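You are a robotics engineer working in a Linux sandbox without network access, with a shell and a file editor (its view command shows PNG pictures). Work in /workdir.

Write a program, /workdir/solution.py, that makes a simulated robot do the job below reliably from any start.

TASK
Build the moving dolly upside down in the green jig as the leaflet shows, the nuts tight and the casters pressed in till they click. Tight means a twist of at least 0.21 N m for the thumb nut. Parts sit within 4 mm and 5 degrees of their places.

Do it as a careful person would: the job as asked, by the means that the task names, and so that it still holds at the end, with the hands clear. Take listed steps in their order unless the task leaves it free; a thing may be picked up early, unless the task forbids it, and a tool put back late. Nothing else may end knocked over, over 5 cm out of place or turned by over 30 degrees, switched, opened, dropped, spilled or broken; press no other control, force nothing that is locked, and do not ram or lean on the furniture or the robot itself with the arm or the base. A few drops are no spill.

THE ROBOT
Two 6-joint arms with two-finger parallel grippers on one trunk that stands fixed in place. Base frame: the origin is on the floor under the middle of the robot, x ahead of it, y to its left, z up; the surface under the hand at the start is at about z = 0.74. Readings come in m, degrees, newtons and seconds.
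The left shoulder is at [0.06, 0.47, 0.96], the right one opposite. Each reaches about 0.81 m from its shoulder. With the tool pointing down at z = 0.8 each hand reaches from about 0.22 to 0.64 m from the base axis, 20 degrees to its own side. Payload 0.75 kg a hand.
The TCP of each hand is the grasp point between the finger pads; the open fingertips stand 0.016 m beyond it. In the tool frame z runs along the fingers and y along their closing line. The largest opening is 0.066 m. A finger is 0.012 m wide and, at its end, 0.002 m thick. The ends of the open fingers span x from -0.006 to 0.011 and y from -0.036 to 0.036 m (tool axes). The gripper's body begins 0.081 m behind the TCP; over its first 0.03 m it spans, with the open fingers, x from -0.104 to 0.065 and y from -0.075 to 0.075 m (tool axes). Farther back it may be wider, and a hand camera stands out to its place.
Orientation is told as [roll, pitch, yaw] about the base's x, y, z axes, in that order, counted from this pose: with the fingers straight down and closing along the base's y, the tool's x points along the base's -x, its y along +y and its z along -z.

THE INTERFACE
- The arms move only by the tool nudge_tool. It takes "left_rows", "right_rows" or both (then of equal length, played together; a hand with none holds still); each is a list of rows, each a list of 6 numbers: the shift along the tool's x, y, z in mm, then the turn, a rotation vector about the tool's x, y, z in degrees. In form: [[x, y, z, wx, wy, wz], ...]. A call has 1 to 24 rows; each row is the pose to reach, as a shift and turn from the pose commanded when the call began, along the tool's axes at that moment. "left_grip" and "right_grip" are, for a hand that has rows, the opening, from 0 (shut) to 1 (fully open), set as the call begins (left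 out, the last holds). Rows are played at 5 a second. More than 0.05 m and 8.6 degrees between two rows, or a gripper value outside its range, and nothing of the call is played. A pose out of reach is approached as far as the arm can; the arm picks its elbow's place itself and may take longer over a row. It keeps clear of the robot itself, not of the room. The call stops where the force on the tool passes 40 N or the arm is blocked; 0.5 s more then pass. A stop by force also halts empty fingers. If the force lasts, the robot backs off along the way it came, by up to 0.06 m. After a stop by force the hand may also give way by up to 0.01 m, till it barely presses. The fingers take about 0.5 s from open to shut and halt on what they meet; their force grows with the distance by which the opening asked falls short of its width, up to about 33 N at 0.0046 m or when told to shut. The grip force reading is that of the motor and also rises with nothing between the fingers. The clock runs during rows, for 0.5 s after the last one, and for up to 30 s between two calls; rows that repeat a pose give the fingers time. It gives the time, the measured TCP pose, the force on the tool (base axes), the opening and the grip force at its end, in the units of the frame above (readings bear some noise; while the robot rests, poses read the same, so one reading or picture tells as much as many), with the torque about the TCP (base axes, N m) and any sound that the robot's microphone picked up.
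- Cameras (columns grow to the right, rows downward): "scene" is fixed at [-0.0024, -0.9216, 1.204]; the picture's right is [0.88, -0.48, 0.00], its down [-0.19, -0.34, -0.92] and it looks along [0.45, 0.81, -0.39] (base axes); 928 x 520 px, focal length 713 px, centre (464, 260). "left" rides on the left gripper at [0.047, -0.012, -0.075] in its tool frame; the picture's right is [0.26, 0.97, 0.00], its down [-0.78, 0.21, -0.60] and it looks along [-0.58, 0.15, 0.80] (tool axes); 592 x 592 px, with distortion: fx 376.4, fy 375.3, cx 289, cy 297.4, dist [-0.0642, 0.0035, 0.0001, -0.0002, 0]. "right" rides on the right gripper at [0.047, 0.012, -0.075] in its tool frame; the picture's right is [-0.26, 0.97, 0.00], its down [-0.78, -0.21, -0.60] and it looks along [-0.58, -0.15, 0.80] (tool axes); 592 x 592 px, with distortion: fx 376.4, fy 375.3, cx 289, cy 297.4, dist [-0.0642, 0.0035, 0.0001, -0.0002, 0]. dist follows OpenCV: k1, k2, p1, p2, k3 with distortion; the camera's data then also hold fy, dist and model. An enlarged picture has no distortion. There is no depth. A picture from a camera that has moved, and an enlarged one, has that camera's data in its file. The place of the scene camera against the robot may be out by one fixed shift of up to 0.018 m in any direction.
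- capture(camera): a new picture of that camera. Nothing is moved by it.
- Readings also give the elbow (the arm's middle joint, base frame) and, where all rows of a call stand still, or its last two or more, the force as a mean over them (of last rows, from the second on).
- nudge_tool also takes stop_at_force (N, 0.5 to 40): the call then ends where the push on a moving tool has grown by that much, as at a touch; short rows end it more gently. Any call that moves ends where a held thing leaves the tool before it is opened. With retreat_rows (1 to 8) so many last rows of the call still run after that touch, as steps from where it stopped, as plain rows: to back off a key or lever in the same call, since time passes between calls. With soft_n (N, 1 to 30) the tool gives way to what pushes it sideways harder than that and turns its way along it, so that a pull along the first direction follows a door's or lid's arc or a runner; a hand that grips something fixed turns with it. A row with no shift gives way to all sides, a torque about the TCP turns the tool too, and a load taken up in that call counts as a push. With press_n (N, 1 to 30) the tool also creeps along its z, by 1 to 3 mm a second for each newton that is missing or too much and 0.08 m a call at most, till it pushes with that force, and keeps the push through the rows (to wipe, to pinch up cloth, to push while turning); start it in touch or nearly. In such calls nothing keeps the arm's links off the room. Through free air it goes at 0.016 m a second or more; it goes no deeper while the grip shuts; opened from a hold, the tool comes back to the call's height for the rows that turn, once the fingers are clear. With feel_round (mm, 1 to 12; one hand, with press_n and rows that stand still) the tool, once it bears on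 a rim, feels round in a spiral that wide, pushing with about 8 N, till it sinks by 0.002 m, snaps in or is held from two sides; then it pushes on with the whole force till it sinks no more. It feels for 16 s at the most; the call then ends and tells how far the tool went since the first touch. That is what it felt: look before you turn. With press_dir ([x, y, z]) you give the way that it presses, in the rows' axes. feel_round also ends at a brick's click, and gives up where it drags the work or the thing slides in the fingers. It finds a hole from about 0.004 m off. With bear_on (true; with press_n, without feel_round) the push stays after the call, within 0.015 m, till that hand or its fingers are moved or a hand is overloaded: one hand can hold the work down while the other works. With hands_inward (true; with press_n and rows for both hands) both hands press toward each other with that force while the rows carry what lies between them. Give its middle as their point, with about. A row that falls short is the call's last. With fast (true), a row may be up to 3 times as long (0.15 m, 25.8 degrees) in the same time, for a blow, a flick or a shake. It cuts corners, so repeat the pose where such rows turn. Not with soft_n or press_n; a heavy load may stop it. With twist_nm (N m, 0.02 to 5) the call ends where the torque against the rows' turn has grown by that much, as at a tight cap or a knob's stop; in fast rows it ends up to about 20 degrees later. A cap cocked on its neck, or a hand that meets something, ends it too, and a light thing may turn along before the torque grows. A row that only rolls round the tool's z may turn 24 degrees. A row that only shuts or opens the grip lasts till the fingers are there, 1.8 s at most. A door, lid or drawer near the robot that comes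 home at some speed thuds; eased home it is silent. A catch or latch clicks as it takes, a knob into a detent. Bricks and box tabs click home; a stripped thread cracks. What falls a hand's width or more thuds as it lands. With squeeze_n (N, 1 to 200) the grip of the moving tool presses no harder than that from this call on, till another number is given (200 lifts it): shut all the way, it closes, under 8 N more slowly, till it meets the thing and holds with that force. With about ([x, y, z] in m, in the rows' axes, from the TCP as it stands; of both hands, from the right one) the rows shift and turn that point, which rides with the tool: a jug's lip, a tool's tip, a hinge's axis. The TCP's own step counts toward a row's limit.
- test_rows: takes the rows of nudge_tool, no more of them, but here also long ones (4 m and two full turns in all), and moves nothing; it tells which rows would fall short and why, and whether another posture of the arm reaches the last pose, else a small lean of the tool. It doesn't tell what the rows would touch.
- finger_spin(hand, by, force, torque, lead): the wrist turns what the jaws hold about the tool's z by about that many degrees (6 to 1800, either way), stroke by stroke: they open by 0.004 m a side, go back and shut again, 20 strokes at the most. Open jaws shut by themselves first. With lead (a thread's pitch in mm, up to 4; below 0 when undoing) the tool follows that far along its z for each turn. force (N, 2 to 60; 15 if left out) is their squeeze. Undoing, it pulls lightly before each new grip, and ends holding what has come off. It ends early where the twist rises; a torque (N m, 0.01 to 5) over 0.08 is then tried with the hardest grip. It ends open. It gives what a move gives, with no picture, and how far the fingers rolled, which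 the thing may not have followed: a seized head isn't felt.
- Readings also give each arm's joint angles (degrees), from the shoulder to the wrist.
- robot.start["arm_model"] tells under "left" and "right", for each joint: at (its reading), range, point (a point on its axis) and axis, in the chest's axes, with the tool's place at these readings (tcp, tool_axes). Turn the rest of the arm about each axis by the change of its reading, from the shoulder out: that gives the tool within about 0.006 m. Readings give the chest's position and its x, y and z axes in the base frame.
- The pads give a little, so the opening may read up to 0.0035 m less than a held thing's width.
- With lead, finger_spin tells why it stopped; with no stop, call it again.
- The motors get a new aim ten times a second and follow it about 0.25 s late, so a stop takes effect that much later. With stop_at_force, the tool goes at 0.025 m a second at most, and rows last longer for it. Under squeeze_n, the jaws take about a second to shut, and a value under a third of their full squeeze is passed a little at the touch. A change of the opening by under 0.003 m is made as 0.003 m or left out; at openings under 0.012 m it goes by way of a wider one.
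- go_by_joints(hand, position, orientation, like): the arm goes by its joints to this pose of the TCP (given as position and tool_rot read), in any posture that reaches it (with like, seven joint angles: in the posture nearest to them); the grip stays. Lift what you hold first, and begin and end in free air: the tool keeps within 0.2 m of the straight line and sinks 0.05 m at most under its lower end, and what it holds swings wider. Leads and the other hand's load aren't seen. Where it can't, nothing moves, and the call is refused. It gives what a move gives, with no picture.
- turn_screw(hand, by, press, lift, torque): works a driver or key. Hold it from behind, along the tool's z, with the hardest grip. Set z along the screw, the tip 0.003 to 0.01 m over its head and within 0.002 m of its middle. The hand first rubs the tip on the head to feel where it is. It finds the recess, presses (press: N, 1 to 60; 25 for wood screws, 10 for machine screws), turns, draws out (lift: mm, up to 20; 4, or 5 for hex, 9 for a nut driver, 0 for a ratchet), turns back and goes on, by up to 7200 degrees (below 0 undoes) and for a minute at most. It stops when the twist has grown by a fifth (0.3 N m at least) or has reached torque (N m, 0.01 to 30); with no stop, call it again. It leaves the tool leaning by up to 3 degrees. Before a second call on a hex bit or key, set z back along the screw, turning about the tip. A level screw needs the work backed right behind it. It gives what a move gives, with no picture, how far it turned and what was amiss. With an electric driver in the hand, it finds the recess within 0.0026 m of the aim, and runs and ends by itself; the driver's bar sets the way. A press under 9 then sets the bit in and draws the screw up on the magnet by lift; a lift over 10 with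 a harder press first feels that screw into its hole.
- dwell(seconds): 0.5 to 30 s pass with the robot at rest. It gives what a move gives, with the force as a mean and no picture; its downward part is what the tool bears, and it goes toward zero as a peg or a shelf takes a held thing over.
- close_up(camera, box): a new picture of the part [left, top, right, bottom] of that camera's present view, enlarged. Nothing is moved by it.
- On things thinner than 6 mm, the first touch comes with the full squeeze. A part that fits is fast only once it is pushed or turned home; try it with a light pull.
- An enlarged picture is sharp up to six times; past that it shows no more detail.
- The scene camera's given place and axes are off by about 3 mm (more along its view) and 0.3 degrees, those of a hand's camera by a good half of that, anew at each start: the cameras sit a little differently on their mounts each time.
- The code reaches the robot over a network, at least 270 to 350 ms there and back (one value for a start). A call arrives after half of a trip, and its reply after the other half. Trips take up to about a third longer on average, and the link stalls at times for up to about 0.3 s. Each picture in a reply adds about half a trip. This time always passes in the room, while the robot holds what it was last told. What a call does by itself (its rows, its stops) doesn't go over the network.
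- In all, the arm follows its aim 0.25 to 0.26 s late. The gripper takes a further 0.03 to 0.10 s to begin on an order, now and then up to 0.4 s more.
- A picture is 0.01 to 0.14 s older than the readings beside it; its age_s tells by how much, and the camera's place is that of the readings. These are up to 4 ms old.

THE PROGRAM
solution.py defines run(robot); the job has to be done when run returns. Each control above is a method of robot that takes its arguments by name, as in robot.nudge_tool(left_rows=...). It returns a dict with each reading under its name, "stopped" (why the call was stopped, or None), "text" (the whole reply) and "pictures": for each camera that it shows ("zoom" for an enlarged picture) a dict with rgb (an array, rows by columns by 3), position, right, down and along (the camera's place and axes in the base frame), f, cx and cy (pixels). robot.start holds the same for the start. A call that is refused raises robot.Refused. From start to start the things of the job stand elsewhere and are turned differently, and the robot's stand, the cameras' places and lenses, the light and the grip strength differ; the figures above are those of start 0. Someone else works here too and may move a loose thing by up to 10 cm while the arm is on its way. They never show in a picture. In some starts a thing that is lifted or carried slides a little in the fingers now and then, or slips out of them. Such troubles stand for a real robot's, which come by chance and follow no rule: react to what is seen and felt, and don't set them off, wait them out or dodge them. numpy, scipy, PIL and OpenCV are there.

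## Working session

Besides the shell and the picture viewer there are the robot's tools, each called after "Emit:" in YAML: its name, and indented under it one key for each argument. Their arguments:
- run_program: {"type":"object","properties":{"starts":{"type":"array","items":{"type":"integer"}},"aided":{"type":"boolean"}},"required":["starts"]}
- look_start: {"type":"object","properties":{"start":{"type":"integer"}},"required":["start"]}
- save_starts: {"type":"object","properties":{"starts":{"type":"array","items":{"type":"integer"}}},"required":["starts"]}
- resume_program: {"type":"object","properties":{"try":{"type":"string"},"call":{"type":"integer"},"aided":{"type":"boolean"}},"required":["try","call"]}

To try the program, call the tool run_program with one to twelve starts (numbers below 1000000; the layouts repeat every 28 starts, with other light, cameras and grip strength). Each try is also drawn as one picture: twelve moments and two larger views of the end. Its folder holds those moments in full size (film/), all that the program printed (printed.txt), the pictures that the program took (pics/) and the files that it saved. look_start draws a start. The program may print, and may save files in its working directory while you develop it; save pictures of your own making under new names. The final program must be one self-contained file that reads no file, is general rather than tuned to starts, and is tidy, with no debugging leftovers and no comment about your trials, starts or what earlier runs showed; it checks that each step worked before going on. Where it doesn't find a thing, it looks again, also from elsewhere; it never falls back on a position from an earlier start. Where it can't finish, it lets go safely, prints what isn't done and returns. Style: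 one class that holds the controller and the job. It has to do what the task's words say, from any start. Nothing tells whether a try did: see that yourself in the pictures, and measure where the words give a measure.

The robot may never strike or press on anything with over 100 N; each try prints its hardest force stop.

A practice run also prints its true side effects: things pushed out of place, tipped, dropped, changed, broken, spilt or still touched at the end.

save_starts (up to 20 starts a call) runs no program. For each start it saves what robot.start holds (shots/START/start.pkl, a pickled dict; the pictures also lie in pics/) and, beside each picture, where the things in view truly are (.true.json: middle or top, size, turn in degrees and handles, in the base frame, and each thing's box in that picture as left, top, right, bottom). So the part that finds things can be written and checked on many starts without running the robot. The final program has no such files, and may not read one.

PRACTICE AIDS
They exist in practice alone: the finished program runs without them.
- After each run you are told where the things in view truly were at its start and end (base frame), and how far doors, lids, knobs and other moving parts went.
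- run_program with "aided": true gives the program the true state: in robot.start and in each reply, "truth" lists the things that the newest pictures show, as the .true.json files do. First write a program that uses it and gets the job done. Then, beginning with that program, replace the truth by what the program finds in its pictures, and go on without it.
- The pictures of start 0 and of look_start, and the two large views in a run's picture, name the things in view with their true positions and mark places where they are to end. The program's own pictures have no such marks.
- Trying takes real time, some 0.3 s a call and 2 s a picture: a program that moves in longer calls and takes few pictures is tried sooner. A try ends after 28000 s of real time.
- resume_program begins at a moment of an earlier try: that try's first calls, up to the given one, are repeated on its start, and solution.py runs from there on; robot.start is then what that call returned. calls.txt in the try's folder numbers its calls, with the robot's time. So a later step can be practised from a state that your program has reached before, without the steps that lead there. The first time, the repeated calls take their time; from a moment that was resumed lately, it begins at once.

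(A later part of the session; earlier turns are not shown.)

```bash
cd /workdir; ls dev dev/src; wc dev/src/*.py; cat dev/src/a_geometry.py dev/src/b_parts.py
```

```text
dev:
__pycache__
an1.py
an2.py
an3.py
an4.py
an5.py
an6.py
an7.py
an8.py
base0.py
cast0.py
cast1.py
col1.py
ctx.sh
det1.py
det2.py
det3.py
det4.py
dims1.py
dims2.py
disc.py
disc2.py
disc3.py
dry.py
dry2.py
ed.py
fing.py
fing2.py
fing3.py
fing4.py
harness.py
jit.py
jit2.py
job.py
kin.py
leaf0.py
leaf1.py
lg
mk.py
mont.py
ov.py
plan0.py
plot.py
recal.py
show.py
sm
sol_bars.py
sol_casters.py
sol_full.py
src
src_032
src_bak1
stiff.py
taps.py
taps2.py
trk0.py
u.py
vs.py

dev/src:
a_geometry.py
b_parts.py
c_vision.py
d_arm.py
e_class.py
   168    805   6728 dev/src/a_geometry.py
    82    499   3684 dev/src/b_parts.py
   436   3177  23877 dev/src/c_vision.py
   274   1996  14030 dev/src/d_arm.py
   924   5865  51753 dev/src/e_class.py
  1884  12342 100072 total
"""Builds the moving dolly upside down in its jig, with two arms and their hand cameras.

Lengths are millimetres and angles radians. The work frame has its origin on the table under
the middle of the jig, x along the rails, y along the long boards and z up.
"""
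from types import SimpleNamespace

import cv2
import numpy as np
from scipy.spatial import ConvexHull
from scipy.spatial.transform import Rotation

cv2.setNumThreads(1)
inverse = np.linalg.inv
norm = np.linalg.norm
rad = np.radians
X, Y, Z = np.eye(3)


# ---------------------------------------------------------------- poses

def turn(vector):
    """Rotation matrices from rotation vectors."""
    vector = np.array(vector, float)
    return Rotation.from_rotvec(vector.reshape(-1, 3)).as_matrix().reshape(vector.shape + (3,))


def about(axis, angle):
    return turn(np.asarray(angle, float)[..., None] * axis)


def turn_vector(matrix):
    matrix = np.array(matrix)
    return Rotation.from_matrix(matrix.reshape(-1, 3, 3)).as_rotvec().reshape(matrix.shape[:-1])


def swing(a, b):
    """The shortest rotation that takes the unit vector a to b."""
    axis = np.cross(a, b)
    sine = norm(axis, axis=-1, keepdims=True)
    return turn(axis / np.maximum(sine, 1e-9) * np.arctan2(sine, (a * b).sum(-1, keepdims=True)))


def unit(vector):
    return vector / np.maximum(norm(vector, axis=-1, keepdims=True), 1e-9)


def pose(place=(0, 0, 0), axes=np.eye(3)):
    place = np.asarray(place, float)
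    result = np.zeros(np.broadcast_shapes(place.shape[:-1], axes.shape[:-2]) + (4, 4))
    result[..., :3, :3], result[..., :3, 3], result[..., 3, 3] = axes, place, 1
    return result


def carry(frame, points):
    """Points (n by 3) of one or many frames, in the frames' parent."""
    return points @ np.swapaxes(frame[..., :3, :3], -1, -2) + frame[..., None, :3, 3]


def spot(frame, point):
    return frame[..., :3, :3] @ np.asarray(point, float) + frame[..., :3, 3]


def shifted(frame, shift):
    return pose(frame[..., :3, 3] + shift, frame[..., :3, :3])


def moved(frame, step):
    """The frame shifted by step[:3] and turned by step[3:] about its own origin."""
    return pose(frame[..., :3, 3] + step[..., :3], turn(step[..., 3:]) @ frame[..., :3, :3])


def step_to(goal, frame):
    """The step that moves the frame onto the goal."""
    turned = turn_vector(goal[..., :3, :3] @ np.swapaxes(frame[..., :3, :3], -1, -2))
    return np.concatenate([goal[..., :3, 3] - frame[..., :3, 3], turned], -1)


def slopes(function, at, steps):
    """Numerical derivative of a vector function."""
    value = function(at)
    return np.stack([(function(at + d) - value) / d.sum() for d in np.diag(steps)], -1)


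# ---------------------------------------------------------------- shapes

def solid(corners, colour=None):
    """A convex body: its planes, its triangles and its edges with the normals on both sides."""
    corners = np.asarray(corners, float)
    hull = ConvexHull(corners)
    normals, edges = hull.equations[:, :3], []
    for face, (triangle, neighbours) in enumerate(zip(hull.simplices, hull.neighbors)):
        for opposite, other in enumerate(neighbours):
            bend = normals[face] @ normals[other]
            if other > face and bend < 0.9995:
                ends = corners[np.delete(triangle, opposite)].ravel()
                edges.append(np.r_[ends, normals[face], normals[other], bend < 0.75])
    return SimpleNamespace(corners=corners, planes=np.unique(hull.equations.round(5), axis=0),
                           triangles=corners[hull.simplices], normals=normals,
                           edges=np.array(edges), colour=colour)


def rectangle(length, width, z, at=(0, 0)):
    return np.array([[at[0] + a * length / 2, at[1] + b * width / 2, z]
                     for a in (-1, 1) for b in (-1, 1)])


def circle(radius, z, at=(0, 0), sides=20):
    angle = np.arange(sides) * 2 * np.pi / sides
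    return np.c_[at[0] + radius * np.cos(angle), at[1] + radius * np.sin(angle), np.full(sides, z)]


def block(length, width, low, high, at=(0, 0), colour=None):
    return solid(np.r_[rectangle(length, width, low, at), rectangle(length, width, high, at)], colour)


def lathe(profile, at=(0, 0), colour=None, sides=20, frame=np.eye(4)):
    """A body of revolution from (radius, height) pairs."""
    return solid(carry(frame, np.vstack([circle(r, z, at, sides) for r, z in profile])), colour)


def rim(radius, z, at=(0, 0), facing=1, frame=np.eye(4)):
    """A circle drawn on a face, such as the mouth of a hole."""
    points = carry(frame, circle(radius, z, at))
    normal = np.tile(facing * frame[:3, 2], (len(points), 1))
    edges = np.c_[points, np.roll(points, 1, 0), normal, normal, np.ones(len(points))]
    return SimpleNamespace(planes=None, edges=edges, colour=None)


def skin(body, spacing):
    """Evenly spread points on a body, with their normals."""
    a, b, c = body.triangles.swapaxes(0, 1)
    reach = np.cumsum(norm(np.cross(b - a, c - a), axis=1)) / 2
    count = np.arange(max(1, round(reach[-1] / spacing ** 2)))
    face = np.searchsorted(reach, (count + 0.5) / len(count) * reach[-1])
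    u, v = np.sqrt((count * 0.7549 + 0.3) % 1)[:, None], ((count * 0.5698 + 0.6) % 1)[:, None]
    return (1 - u) * a[face] + u * (1 - v) * b[face] + u * v * c[face], body.normals[face]


def wire(edges, spacing):
    """Points along edges."""
    points = [np.linspace(e[:3], e[3:6], int(norm(e[3:6] - e[:3]) / spacing) + 2) for e in edges]
    points = np.vstack(points)
    return points[np.unique(np.round(points / (0.6 * spacing)), axis=0, return_index=True)[1]]


def shape(parts, spacing):
    """Bodies and rims as one rigid shape, with a coloured skin."""
    bodies = [part for part in parts if part.planes is not None]
    points, normals, colours = [], [], []
    for body in bodies:
        place, normal = skin(body, spacing)
        bare = np.ones(len(place), bool)
        for other in bodies:
            if other is not body:
                outside = (place + spacing / 2 * normal) @ other.planes[:, :3].T + other.planes[:, 3]
                bare &= outside.max(1) > 0
        points.append(place[bare])
        normals.append(normal[bare])
        colours += [str(body.colour)] * bare.sum()
    corners = np.vstack([body.corners for body in bodies])
    edges = np.vstack([part.edges for part in parts])
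    return SimpleNamespace(
        bodies=bodies, edges=edges, points=np.vstack(points), normals=np.vstack(normals),
        colours=np.array(colours), spacing=spacing, corners=corners, size=norm(corners, axis=1).max(),
        edge_colours=np.concatenate([[str(part.colour)] * len(part.edges) for part in parts]),
        hull=wire(edges[edges[:, 12] > 0], spacing))


# ---------------------------------------------------------------- parts

JIG_TOP, BAR, BOARD, STUD, DOWEL = 12.0, 21.0, 18.0, 54.5, 38.0
PITCH_X, RAIL_Y, SOCKET_Y = 78.0, 100.0, 142.0
RACK_HOLES, RACK_TOP = (-112.5, -37.5, 37.5, 112.5), 19.0
NUT, STEM, AXLE = 7.3, 16.0, np.array([15.8, 0, 40.6])


def jig_shape():
    parts = [block(248.2, 318.1, 0, JIG_TOP, colour="green")]
    for end in (-1, 1):
        for y in (-133, -67, -25, 25, 67, 133):
            parts.append(block(23.8, 7, JIG_TOP, JIG_TOP + 7, (end * 72.5, y)))
        for y in (-RAIL_Y, 0, RAIL_Y):
            parts.append(block(10.6, 29, JIG_TOP, JIG_TOP + 7, (end * 112, y)))
        parts += [rim(3.5, JIG_TOP, (end * 113, y)) for y in (-149.1, 149.1)]
    return shape(parts, 14)


def pins(top, tip):
    return [lathe([(3.75, BAR), (3.75, top - 1.5), (tip, top)], (x, 0), sides=12) for x in (-PITCH_X, PITCH_X)]


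def rail_shape():
    carpet = solid(np.r_[rectangle(206, 52, 0), rectangle(210, 56, 2), rectangle(210, 56, 10), rectangle(207, 53, 13)])
    return shape([block(206, 52, 13, BAR, colour="wood"), carpet] + pins(STUD, 3), 9)


def board_shape():
    holes = [rim(4.5, BOARD, (x, 0)) for x in (-RAIL_Y, 0, RAIL_Y)]
    sockets = [rim(radius, BOARD, (x, 0)) for x in (-SOCKET_Y, SOCKET_Y) for radius in (5.1, 12)]
    return shape([block(320, 50, 0, BOARD, colour="wood")] + holes + sockets, 10)


def holder_shape():
    pegs = [lathe([(radius, low), (radius, high)], (x, 0), sides=12)
            for x in (-90, -30, 30, 90) for radius, low, high in ((7, 6, 16), (3.7, 16, 24))]
    return shape([block(250, 36, 0, 6, colour="tan")] + pegs, 8)


def caster_shape():
    axle = pose(AXLE, about(X, -np.pi / 2))
    plate = ((-14.5, 8.1), (19.8, 8.1), (23.3, 43.8), (20.1, 47.4), (9.4, 47.4), (6.9, 45.8))
    parts = [lathe([(3.5, -STEM), (4.9, 2.3 - STEM), (4.9, 0)], colour="steel", sides=12),
             lathe([(15.9, 0), (15.9, 7.4)], colour="steel"),
             block(34.2, 22.9, 8.2, 10.3, (2.7, 0)),
             lathe([(24.5, -7.1), (25, -5.6), (25, 5.6), (24.5, 7.1)], colour="red", sides=24, frame=axle)]
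    for side in (-1, 1):
        parts += [solid([[x, side * y, z] for y in (11.6, 13.3) for x, z in plate], "steel"),
                  rim(14.6, side * 9, facing=side, frame=axle), rim(4.6, side * 14.2, facing=side, frame=axle)]
    form = shape(parts, 5)
    form.colours[(form.colours == "red") & (norm((form.points - AXLE)[:, [0, 2]], axis=1) < 14.6)] = "steel"
    return form


def finger_blade(side, opening):
    """The wedge of one finger in the tool frame."""
    corners = [[x, side * (opening / 2 + y), z]
               for xs, ys, z in (((-1.8, 7.8), (0.2, 3.4), 16), ((-23.7, 20.4), (6.3, 28.8), -45))
               for x in xs for y in ys]
    return solid(corners)


def finger_root(side, opening):
    return block(60, 29, -85, -45, (3, side * (opening / 2 + 20.5)))


FORMS = {
    "jig": jig_shape(),
    "leaflet": shape([solid([[x, y, z] for y in (-208, 208) for x, z in ((0, 0), (142, 268), (215, 0))], "paper")], 24),
    "rack": shape([block(285, 40, 0, RACK_TOP, colour="wood")] + [rim(5.5, RACK_TOP, (x, 0)) for x in RACK_HOLES], 9),
    "holder": holder_shape(),
    "slat": shape([block(210, 40, 0, BAR, colour="wood")] + pins(DOWEL, 2.8), 9),
    "rail": rail_shape(),
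    "board": board_shape(),
    "washer": shape([lathe([(13, -1), (13, 1)], colour="grey", sides=24), rim(4.4, 1), rim(4.4, -1, facing=-1)], 3),
    "nut": shape([lathe([(14.56, -3.6), (14.56, NUT)], colour="dark", sides=10), lathe([(9, -NUT), (9, -3.6)]),
                  rim(4.1, NUT), rim(4.1, -NUT, facing=-1)], 4),
    "caster": caster_shape(),
}
JIG = FORMS["jig"]
```

```bash
cd /workdir; cat dev/src/c_vision.py
```

```text
# ---------------------------------------------------------------- pictures

SIDE = 640


def develop(picture):
    """A hand camera's picture without its distortion."""
    focal = picture["f"]
    lens = np.array([[focal, 0, picture["cx"]], [0, picture["fy"], picture["cy"]], [0, 0, 1]])
    ideal = np.array([[focal, 0, SIDE / 2], [0, focal, SIDE / 2], [0, 0, 1]])
    columns, rows = cv2.initUndistortRectifyMap(lens, np.array(picture["dist"], float), None, ideal,
                                                (SIDE, SIDE), cv2.CV_32FC1)
    rgb = np.ascontiguousarray(picture["rgb"])
    outside = (np.minimum(columns, rows) < 3) | (columns > rgb.shape[1] - 4) | (rows > rgb.shape[0] - 4)
    rgb = cv2.remap(rgb, columns, rows, cv2.INTER_CUBIC, borderMode=cv2.BORDER_REPLICATE)
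    tone = np.uint8(cv2.GaussianBlur(15.7 * np.sqrt(rgb.astype(np.float32) + 8), (0, 0), 0.6))
    return SimpleNamespace(rgb=rgb, tone=tone, focal=focal, outside=outside, blind=outside, backdrop=False, odds={})


def camera_reading(picture):
    axes = np.array([picture["right"], picture["down"], picture["along"]]).T
    return pose(1000 * np.array(picture["position"]), Rotation.from_matrix(axes).as_matrix())


def seen_from(view, frame):
    """The same picture with its camera somewhere else."""
    return SimpleNamespace(**{**vars(view), "frame": frame})


def project(view, points):
    local = (points - view.frame[:3, 3]) @ view.frame[:3, :3]
    return local[..., :2] / np.maximum(local[..., 2:], 4) * view.focal + SIDE / 2


def lookup(image, pixels):
    index = np.clip(np.rint(pixels), 0, SIDE - 1).astype(int)
    return image[index[..., 1], index[..., 0]]


def silhouette(view, corner_sets, margin):
    """The pixels covered by convex bodies."""
    mask = np.zeros((SIDE, SIDE), np.uint8)
    for corners in corner_sets:
        depth = (corners - view.frame[:3, 3]) @ view.frame[:3, 2] - 5
        near, far = depth < 0, depth >= 0
        share = depth[far][:, None] / (depth[far][:, None] - depth[near])
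        cuts = corners[far][:, None] + share[..., None] * (corners[near] - corners[far][:, None])
        if far.any():
            pixels = project(view, np.r_[corners[far], cuts.reshape(-1, 3)])
            cv2.fillConvexPoly(mask, cv2.convexHull(np.rint(pixels).astype(np.int32)), 1)
    return cv2.dilate(mask, np.ones((2 * margin + 1,) * 2, np.uint8)) > 0


def hidden(bodies, points, eye):
    """Which points the bodies hide from the eye."""
    hit = np.zeros(len(points), bool)
    for body in bodies:
        height = points @ body.planes[:, :3].T + body.planes[:, 3] + 0.2
        rate = (eye - points) @ body.planes[:, :3].T
        share = -height / np.where(np.abs(rate) < 1e-9, 1e-9, rate)
        hit |= np.where(rate < 0, share, 0).max(1) < np.where(rate >= 0, share, 1).min(1)
    return hit


def outline(view, form, frame, others=(), step=5):
    """Points along the edges of a shape that the view should show."""
    eye, edges = spot(inverse(frame), view.frame[:3, 3]), form.edges
    first, second = (((eye - edges[:, :3]) * edges[:, k:k + 3]).sum(1) > 0 for k in (6, 9))
    edges = edges[(first != second) | (first & (edges[:, 12] > 0))]
    run = edges[:, 3:6] - edges[:, :3]
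    nearest = np.clip(((eye - edges[:, :3]) * run).sum(1) / (run * run).sum(1), 0, 1)[:, None]
    sight = edges[:, :3] + (nearest + 0.5) / 2 * run - eye
    length = norm(np.cross(run, unit(sight)), axis=1) * view.focal / norm(sight, axis=1) + 1e-6
    marks = np.arange(step / 2, length.sum(), step)
    index = np.searchsorted(np.cumsum(length), marks)
    share = ((np.cumsum(length)[index] - marks) / length[index])[:, None]
    points = edges[index, :3] + share * run[index]
    world = carry(frame, points)
    pixels = project(view, world)
    along = unit(project(view, carry(frame, points + 0.1 * unit(run[index]))) - pixels)
    keep = ((world - view.frame[:3, 3]) @ view.frame[:3, 2] > 15) & ~lookup(view.blind, pixels)
    keep &= (np.abs(pixels - SIDE / 2) < SIDE / 2 - 2).all(1)
    keep[keep] = ~hidden(form.bodies, points[keep], eye)
    for other in others:
        back = inverse(other.frame)
        keep[keep] = ~hidden(other.form.bodies, carry(back, world[keep]), spot(back, view.frame[:3, 3]))
    return SimpleNamespace(points=points[keep], pixels=pixels[keep], across=along[keep][:, ::-1] * [1, -1])


def nearby_edges(view, line, reach):
    """For each outline point, offsets and weights of the three strongest edges across it."""
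    if not len(line.points):
        return np.zeros((0, 3)), np.zeros((0, 3))
    track = line.pixels[:, None] + line.across[:, None] * np.arange(-reach - 1, reach + 2)[:, None]
    along = (line.across[:, ::-1] * [1, -1])[:, None]
    tones = sum(cv2.remap(view.tone, (track + side * along).astype(np.float32), None, cv2.INTER_LINEAR,
                          borderMode=cv2.BORDER_REPLICATE) / 3 for side in (-1.2, 0, 1.2))
    slope = norm(tones[:, 2:] - tones[:, :-2], axis=2) / 2
    before, middle, after = slope[:, :-2], slope[:, 1:-1], slope[:, 2:]
    peak = (middle >= before) & (middle > after) & (middle > 2.5) & ~lookup(view.blind, track[:, 2:-2])
    offset = np.arange(1 - reach, reach) + (before - after) / 2 / np.minimum(before - 2 * middle + after, -1e-3)
    weight = np.where(peak, middle / (middle + 10), 0)
    best = np.argsort(-weight, 1)[:, :3]
    return np.take_along_axis(offset * peak, best, 1), np.take_along_axis(weight, best, 1)


def fit(form, frame, views, spread, others=(), prior=None, reaches=(9, 5, 3), slack=0.7):
    """Moves a shape until its edges lie on those of the pictures.

    spread is the covariance of its pose about the prior; slack is how far, in mm, each camera
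    may be off. Returns the pose, the share of edges that agree, their number and the information.
    """
    prior = frame if prior is None else prior
    count = len(views)
    stiffness = np.zeros((6 + 2 * count,) * 2)
    stiffness[:6, :6] = 4 * inverse(spread)
    focus = [view.focal / norm(view.frame[:3, 3] - frame[:3, 3]) for view in views]
    stiffness[6:, 6:] = np.diag(4 / (slack * np.repeat(focus, 2) + 1e-3) ** 2)
    drift = np.zeros((count, 2))
    for reach in reaches:
        lines = [outline(view, form, frame, others, max(2.0, min(5.0, form.size * scale / 25)))
                 for view, scale in zip(views, focus)]
        for line, shift in zip(lines, drift):
            line.pixels = line.pixels + shift
        found = [nearby_edges(view, line, reach) for view, line in zip(views, lines)]
        for blur in np.geomspace(reach / 2, max(reach / 5, 0.6), 5):
            matrix = stiffness.copy()
            pull = stiffness @ np.r_[step_to(prior, frame), -drift.ravel()]
            agree = []
            for k, (view, line, (offset, weight)) in enumerate(zip(views, lines, found)):
                world = carry(frame, line.points)
                pixels = project(view, world)
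                miss = offset - ((pixels + drift[k] - line.pixels) * line.across).sum(1)[:, None]
                weight = weight * np.exp(-0.5 * (miss / blur) ** 2)
                total = weight.sum(1)
                miss, total = (weight * miss).sum(1) / (total + 1e-9), total / (total + 0.15)
                rate = ((project(view, world + 0.01 * np.eye(3)[:, None]) - pixels) * line.across).sum(2).T * 100
                rows = np.zeros((len(world), len(pull)))
                rows[:, :6] = np.c_[rate, np.cross(world - frame[:3, 3], rate)]
                rows[:, 6 + 2 * k:8 + 2 * k] = line.across
                matrix += rows.T @ (rows * total[:, None])
                pull += rows.T @ (total * miss)
                agree.append(total)
            step = np.linalg.solve(matrix, pull)
            frame, drift = moved(frame, step[:6]), drift + step[6:].reshape(-1, 2)
    agree = np.concatenate(agree)
    return SimpleNamespace(frame=frame, quality=agree.sum() / (len(agree) + 5), count=len(agree),
                           information=(matrix - stiffness)[:6, :6])


def refine(thing, views, spread, others=(), **options):
    """Fits a thing near its pose; a nut's corners may be turned any way."""
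    starts = thing.frame @ TWISTS if thing.kind == "nut" else [thing.frame]
    return max((fit(thing.form, frame, views, spread, others, **options) for frame in starts), key=lambda found: found.quality)


def table_colour(view):
    """The usual colour of the bare table in a view, or None if it shows too little of it."""
    ground = np.array([[x, y, 0.0] for x in range(-190, 220, 6) for y in range(-470, 480, 6)])
    pixels = project(view, ground)
    pixels = pixels[(np.abs(pixels - SIDE / 2) < SIDE / 2).all(1) & ~lookup(view.blind, pixels)]
    colours = np.log(lookup(view.rgb, pixels) + 6.0)
    red, green, blue = colours.T
    colours = colours[(np.abs(red - green - 0.2) < 0.15) & (np.abs(red - blue - 0.3) < 0.25) & (green < 5.25)]
    if len(colours) < 200:
        return None
    alike = (np.abs(colours[:, 1] - np.arange(4, 5.25, 0.03)[:, None]) < 0.09)
    return np.median(colours[alike[alike.sum(1).argmax()]], 0)


def odds(view, colour):
    """For each pixel, from -1 to 1, whether it has this colour."""
    if not view.odds:
        red, green, blue = (np.log(cv2.GaussianBlur(np.float32(channel), (0, 0), 1.0) + 6) - float(level)
                            for channel, level in zip(cv2.split(view.rgb), view.table))
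        plain = np.minimum((0.27 - green + red) / 0.04, (0.3 - red + green) / 0.1)
        grey = np.minimum((blue - red - 0.11) / 0.06, plain)
        bright = (green - 0.27) / 0.1
        table = np.minimum(np.minimum(-grey, plain), -bright)
        values = {"green": np.minimum(green - red + float(view.table[1] - view.table[0]) - 0.06, green - blue + 0.15) / 0.06,
                  "red": (red - green - 0.3) / 0.12,
                  "wood": np.minimum(bright, plain),
                  "tan": np.maximum(np.minimum((red - blue - 0.08) / 0.05, (green - 0.03) / 0.08), np.minimum(grey, 0)),
                  "grey": grey,
                  "steel": np.minimum(np.maximum(grey, np.minimum(-0.1, -0.6 * table)), (0.4 - red + green) / 0.1),
                  "dark": np.minimum(grey, (0.1 - green) / 0.1),
                  "paper": np.clip(np.minimum(grey, bright), 0, 1) - np.clip(table, 0, 1),
                  "table": table}
        view.odds.update({name: np.int8(100 * np.clip(value, -1, 1)) for name, value in values.items()})
    return view.odds[colour] * ~(view.blind | view.backdrop) * np.float32(0.01)


def covered(view, things, above):
    """The pixels taken up by the parts of things that are higher than some level."""
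    corner_sets = [carry(thing.frame, body.corners) for thing in things for body in thing.form.bodies]
    return silhouette(view, [np.maximum(c, [-np.inf, -np.inf, above]) for c in corner_sets if c[:, 2].max() > above], 1)


def cover(form, frames, views, maps):
    """How much of each pose's skin falls on pixels of the right colour, as an area in mm^2."""
    total = np.zeros(len(frames))
    for colour, images in maps.items():
        mine = form.colours == colour
        points = carry(frames, form.points[mine])
        normals = form.normals[mine] @ np.swapaxes(frames[:, :3, :3], 1, 2)
        for view, image in zip(views, images):
            sight = view.frame[:3, 3] - points
            distance = norm(sight, axis=2)
            facing = np.maximum((sight * normals).sum(2), 0) * distance.mean() ** 2 / distance ** 3
            total += (facing * lookup(image, project(view, points))).sum(1)
    return total * form.spacing ** 2 / len(views)


def colour_maps(form, views, others=(), above=0):
    """For each colour of a shape and each view, the odds where no other thing is in the way."""
    twins = [other for other in others if other.form is form and form.size < 100]
    free = [~covered(view, others, above) & ~covered(view, twins, 0) for view in views]
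    return {colour: [cv2.GaussianBlur(odds(view, colour) * mask, (0, 0), 2) for view, mask in zip(views, free)]
            for colour in set(form.colours) - {"None"}}


def search(form, frame, views, spread, maps, rounds=8, count=160):
    """Finds the pose near the given one whose skin best covers its colours in the pictures."""
    dice = np.random.default_rng(0)
    mean, cloud, stiffness = np.zeros(6), spread, inverse(spread)
    for _ in range(rounds):
        steps = mean + dice.standard_normal((count, 6)) @ np.linalg.cholesky(cloud).T
        steps[0] = mean
        score = cover(form, moved(frame, steps), views, maps)
        score -= 0.003 * abs(score.max()) * ((steps @ stiffness) * steps).sum(1)
        best = steps[np.argsort(-score)[:count // 8]]
        cloud = 0.7 * (best - mean).T @ (best - mean) / len(best) + 0.15 * cloud
        mean = best.mean(0)
    return moved(frame, mean)


def loose(shift, lift, tilt, yaw):
    """A pose covariance from its spreads in mm and degrees."""
    return np.diag(np.r_[shift, shift, lift, rad([tilt, tilt, yaw])] ** 2)


def shown(view, form, frame):
    """The area, in pixels, that a shape takes up in the clear part of a view."""
    points = carry(frame, form.points)
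    sight, pixels = view.frame[:3, 3] - points, project(view, points)
    facing = np.maximum((sight * (form.normals @ frame[:3, :3].T)).sum(1), 0) / norm(sight, axis=1) ** 3
    clear = (np.abs(pixels - SIDE / 2) < SIDE / 2).all(1) & ~lookup(view.blind, pixels) & (sight @ view.frame[:3, 2] < 0)
    return (facing * clear).sum() * (form.spacing * view.focal) ** 2


def best_views(views, form, frame, count):
    areas = np.array([shown(view, form, frame) for view in views])
    return [views[k] for k in np.argsort(-areas)[:count] if areas[k] > max(0.12 * areas.max(), 100)]


def likeness(form, frame, views, maps):
    """From -1 to 1, how well the colours at a pose agree with the shape."""
    full = {colour: [np.abs(image) for image in images] for colour, images in maps.items()}
    return cover(form, frame[None], views, maps)[0] / (cover(form, frame[None], views, full)[0] + 10)


def match(form, guesses, views, spread, others, pivot=(0, 0, 0)):
    """The best fit of a shape from groups of guessed poses; its score joins edges and colours."""
    first = guesses[0][0]
    views = best_views(views, form, first, 4)
    if not views:
        return SimpleNamespace(score=0.0)
    near = [other for other in others if other.kind != "leaflet" and touching(other, first[:3, 3], form.size + 60)]
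    maps = colour_maps(form, views, near, max(carry(first, form.corners)[:, 2].max() - 3, 0))
    ranks = [cover(form, group, views, maps) for group in guesses]
    fits = []
    for attempt in range(3):
        for group, rank in zip(guesses, ranks):
            if np.isfinite(rank.max()):
                guess = group[rank.argmax()].copy()
                rank[norm(step_to(group, guess)[:, 3:], axis=1) < 0.5] = -np.inf
                doubt = pivoted(spread, guess[:3, :3] @ pivot)
                frame = search(form, guess, views, doubt, maps, rounds=6, count=64)
                found = fit(form, frame, views, doubt, near, prior=guess, reaches=(7, 5, 3, 3))
                found.score = found.quality * np.clip(likeness(form, found.frame, views, maps) + 0.6, 0, 1)
                fits.append(found)
        best = max(fits, key=lambda found: found.score)
        if best.score > 0.56 or best.score < 0.2:
            break
    return best


def pivoted(spread, lever):
    """A pose covariance whose turns are about a point this far from the origin."""
    change = np.eye(6)
    change[:3, 3:] = np.cross(np.eye(3), lever)
    return change @ spread @ change.T


def touching(thing, point, gap):
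    """Whether a point is within some gap of a thing's bounding box."""
    local = spot(inverse(thing.frame), point)
    return norm(local - np.clip(local, thing.form.corners.min(0), thing.form.corners.max(0))) < gap


CORNER = np.array([-330.0, -620.0])
CELLS = (800, 1260)
PLAN_STEP = 3
PLAN = np.stack(np.meshgrid(*(np.arange(0, n, PLAN_STEP) + c for n, c in zip(CELLS, CORNER)), indexing="ij"), -1)


def cell_of(points):
    """The index into the plan under some points."""
    return tuple(np.clip((points[..., :2] - CORNER) / PLAN_STEP, 0, np.array(PLAN.shape[:2]) - 1).astype(int).T)


def plan(views, colour, height):
    """A colour's odds laid onto a level plane and averaged, steep near views counting most."""
    total, weights = -0.005, 0.005
    for view in views:
        lens = np.array([[view.focal, 0, SIDE / 2], [0, view.focal, SIDE / 2], [0, 0, 1]]) @ view.frame[:3, :3].T
        mapping = lens @ np.c_[PLAN_STEP * Y, PLAN_STEP * X, np.r_[CORNER, height] - view.frame[:3, 3]]
        value, seen = (cv2.warpPerspective(np.float32(image), mapping, PLAN.shape[1::-1], flags=cv2.INTER_LINEAR | cv2.WARP_INVERSE_MAP)
                       for image in (odds(view, colour), ~view.blind))
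        x, y, z = np.float32(PLAN[:, :1, 0] - view.frame[0, 3]), np.float32(PLAN[:1, :, 1] - view.frame[1, 3]), float(height - view.frame[2, 3])
        squared, ahead = x * x + y * y + z * z, x * view.frame[0, 2] + y * view.frame[1, 2] + z * view.frame[2, 2] > 0
        weight = ahead * (z * z / squared) ** 2 * 300 ** 2 / np.maximum(squared, 200 ** 2)
        total, weights = total + weight * value, weights + weight * seen
    return total / weights


def footprints(image, length, width, area):
    """The places (score, x, y, yaw) where a bar, or a disc if there is no length, best stands out in a plan."""
    reach = int((length or width) / 2 / PLAN_STEP) + 6
    x, y = PLAN_STEP * np.mgrid[-reach:reach + 1, -reach:reach + 1]
    best, heading = np.zeros(image.shape, np.float32), np.zeros(image.shape)
    for yaw in rad(np.arange(0, 180, 5)) if length else [0]:
        u, v = x * np.cos(yaw) + y * np.sin(yaw), y * np.cos(yaw) - x * np.sin(yaw)
        out = np.maximum(np.abs(u) - length / 2, np.abs(v) - width / 2) if length else np.hypot(u, v) - width / 2
        inside, around = out < 0, (out > 2) & (out < 11)
        kernel = np.float32(inside / inside.sum() - 0.5 * around / around.sum())
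        score = cv2.filter2D((image + 1) / 2, -1, kernel, borderType=cv2.BORDER_CONSTANT) * area
        best, heading = np.maximum(best, score), np.where(score > best, yaw, heading)
    places = []
    while len(places) < 30 and best.max() > 0.15:
        cell = np.unravel_index(best.argmax(), best.shape)
        places.append((best[cell], *PLAN[cell], heading[cell]))
        along = (PLAN - PLAN[cell]) @ about(Z, heading[cell])[:2, :2]
        best[np.hypot(np.maximum(np.abs(along[..., 0]) - length / 2, 0), along[..., 1]) < 0.75 * width] = 0
    return places


# For each kind: its colour, the length and width of its footprint, and that footprint's heights.
LOOKS = {"board": ("wood", 320, 50, (BOARD,)), "rail": ("wood", 206, 52, (BAR,)), "slat": ("wood", 210, 40, (BAR,)),
         "rack": ("wood", 285, 40, (RACK_TOP,)), "holder": ("tan", 250, 36, (6,)),
         "caster": ("red", 0, 46, (20, 36)), "nut": ("dark", 0, 29, (12,)), "washer": ("grey", 0, 26, (2, 15))}
CASTER_RESTS = ((about(X, rad(93.5)), 14), (about(X, rad(-93.5)), 14), (about(Y, rad(52)), 25))
TWISTS = pose(np.zeros(3), about(Z, rad([0, -12, 12])))


def guesses_for(kind, x, y, yaw, level, height, askew):
    """Groups of poses in which a kind may rest at a place, and their spread."""
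    yaws = about(Z, rad(np.arange(0, 360, 12)))
    if kind == "caster":
        return [pose([x, y, level + lift] - yaws @ rest @ AXLE, yaws @ rest) for rest, lift in CASTER_RESTS], loose(3, 4, 12 + 8 * askew, 8)
    if kind == "nut":
        rests = [pose([[x, y, level + NUT]]), pose([[x, y, level + NUT]], about(X, np.pi)), pose([x, y, level + 14], yaws @ about(X, np.pi / 2))]
        return [rest @ twist for rest in rests for twist in TWISTS], loose(3, 1 + 3 * askew, 2 + 15 * askew, 6)
    if kind == "washer":
        return [pose([[x, y, level + height]])], loose(3, 4, 14 + 8 * askew, 1)
    if askew:
        tilts = np.array([about(Y, rad(pitch)) @ about(X, rad(roll)) for pitch in (-12, -6, 0, 6, 12) for roll in (-30, -15, 0, 15, 30)])
        return [pose([x, y, level + height], about(Z, yaw) @ tilts) @ pose(-height * Z)], loose(6, 6, 6, 3)
    return [pose([[x, y, level]], about(Z, yaw))], loose(4, 0.7, 0.5, 2)


def possible(form, frame, middle, others):
    """Whether a pose is above the table, out of the leaflet and not that of a thing already known."""
    place = spot(frame, middle)
    return carry(frame, form.corners)[:, 2].min() > -6 and not any(
        touching(other, place, 0.1) if other.kind == "leaflet" else other.form is form and norm(spot(other.frame, middle) - place) < 15
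        for other in others)


def sightings(kind, views, area, levels, others, count, askew=False):
    """The best matches of a kind within an area of the plan, resting on one of the levels."""
    colour, length, width, heights = LOOKS[kind]
    places = [(*place, level, height) for level in levels for height in heights
              for place in footprints(plan(views, colour, level + height), length, width, area)]
    rivals = [other for other in others if (kind, other.kind) != ("washer", "holder")]
    found, tried, pivot = [], [], AXLE * (kind == "caster")
    for score, x, y, yaw, level, height in sorted(places, reverse=True):
        taken = any(touching(other, [x, y, level + height + 3 * (height < 8)], 1 + 6 * (other.form.size < 20)) for other in rivals
                    if other.kind != "jig" and (kind != "caster" or other.kind == "caster"))
        if taken or any(np.hypot(x - a, y - b) < 0.6 * width for a, b in tried):
            continue
        tried.append((x, y))
        guesses, spread = guesses_for(kind, x, y, yaw, level, height, askew)
        found.append(match(FORMS[kind], guesses, views, spread, others, pivot))
        if found[-1].score > 0 and not possible(FORMS[kind], found[-1].frame, pivot, others):
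            found[-1].score = 0.0
        if sum(match.score > 0.5 for match in found) == count or len(found) == count + 6:
            break
    return sorted(found, key=lambda match: -match.score)


def joined(things):
    """Several things as one shape, as far as fitting needs it."""
    edges, bodies = [], []
    for thing in things:
        old, axes = thing.form.edges, thing.frame[:3, :3].T
        edges.append(np.c_[carry(thing.frame, old[:, :3]), carry(thing.frame, old[:, 3:6]),
                           old[:, 6:9] @ axes, old[:, 9:12] @ axes, old[:, 12]])
        bodies += [SimpleNamespace(planes=body.planes @ inverse(thing.frame)) for body in thing.form.bodies]
    return SimpleNamespace(edges=np.vstack(edges), bodies=bodies, size=JIG.size)


def top_of(thing):
    return carry(thing.frame, thing.form.corners)[:, 2].max()


def table_top(views):
    """The cells of the plan that lie between the table's near, right and left edges."""
    bare, x, y = plan(views, "table", 0), PLAN[:, 0, 0], PLAN[0, :, 1]

    def rise(profile, places, allowed):
        return places[np.argmax(np.convolve(profile, np.repeat([1, -1], 6), "same") - 99 * ~allowed)]

    lengthwise, across = bare[:, np.abs(y) < 400].mean(1), bare[np.abs(x) < 170].mean(0)
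    near = rise(lengthwise, x, (x < -160) & (x > -300))
    right, left = rise(across, y, (y < -450) & (y > -600)), rise(-across, y, (y > 500) & (y < 620))
    return (PLAN[..., 0] > near) & (PLAN[..., 1] > right) & (PLAN[..., 1] < left)


def find_leaflet(views):
    form = FORMS["leaflet"]
    guesses = pose([[x, y, 0] for x in range(180, 320, 15) for y in range(-160, 161, 20)])
    views = sorted(views, key=lambda view: -shown(view, form, pose([240, 0, 0])))[:8]
    maps = colour_maps(form, views)
    frame = search(form, guesses[cover(form, guesses, views, maps).argmax()], views, loose(15, 0.1, 0.1, 4), maps)
    return fit(form, frame, views, loose(8, 0.3, 0.3, 2), reaches=(20, 12, 7, 4), slack=1.5)
```

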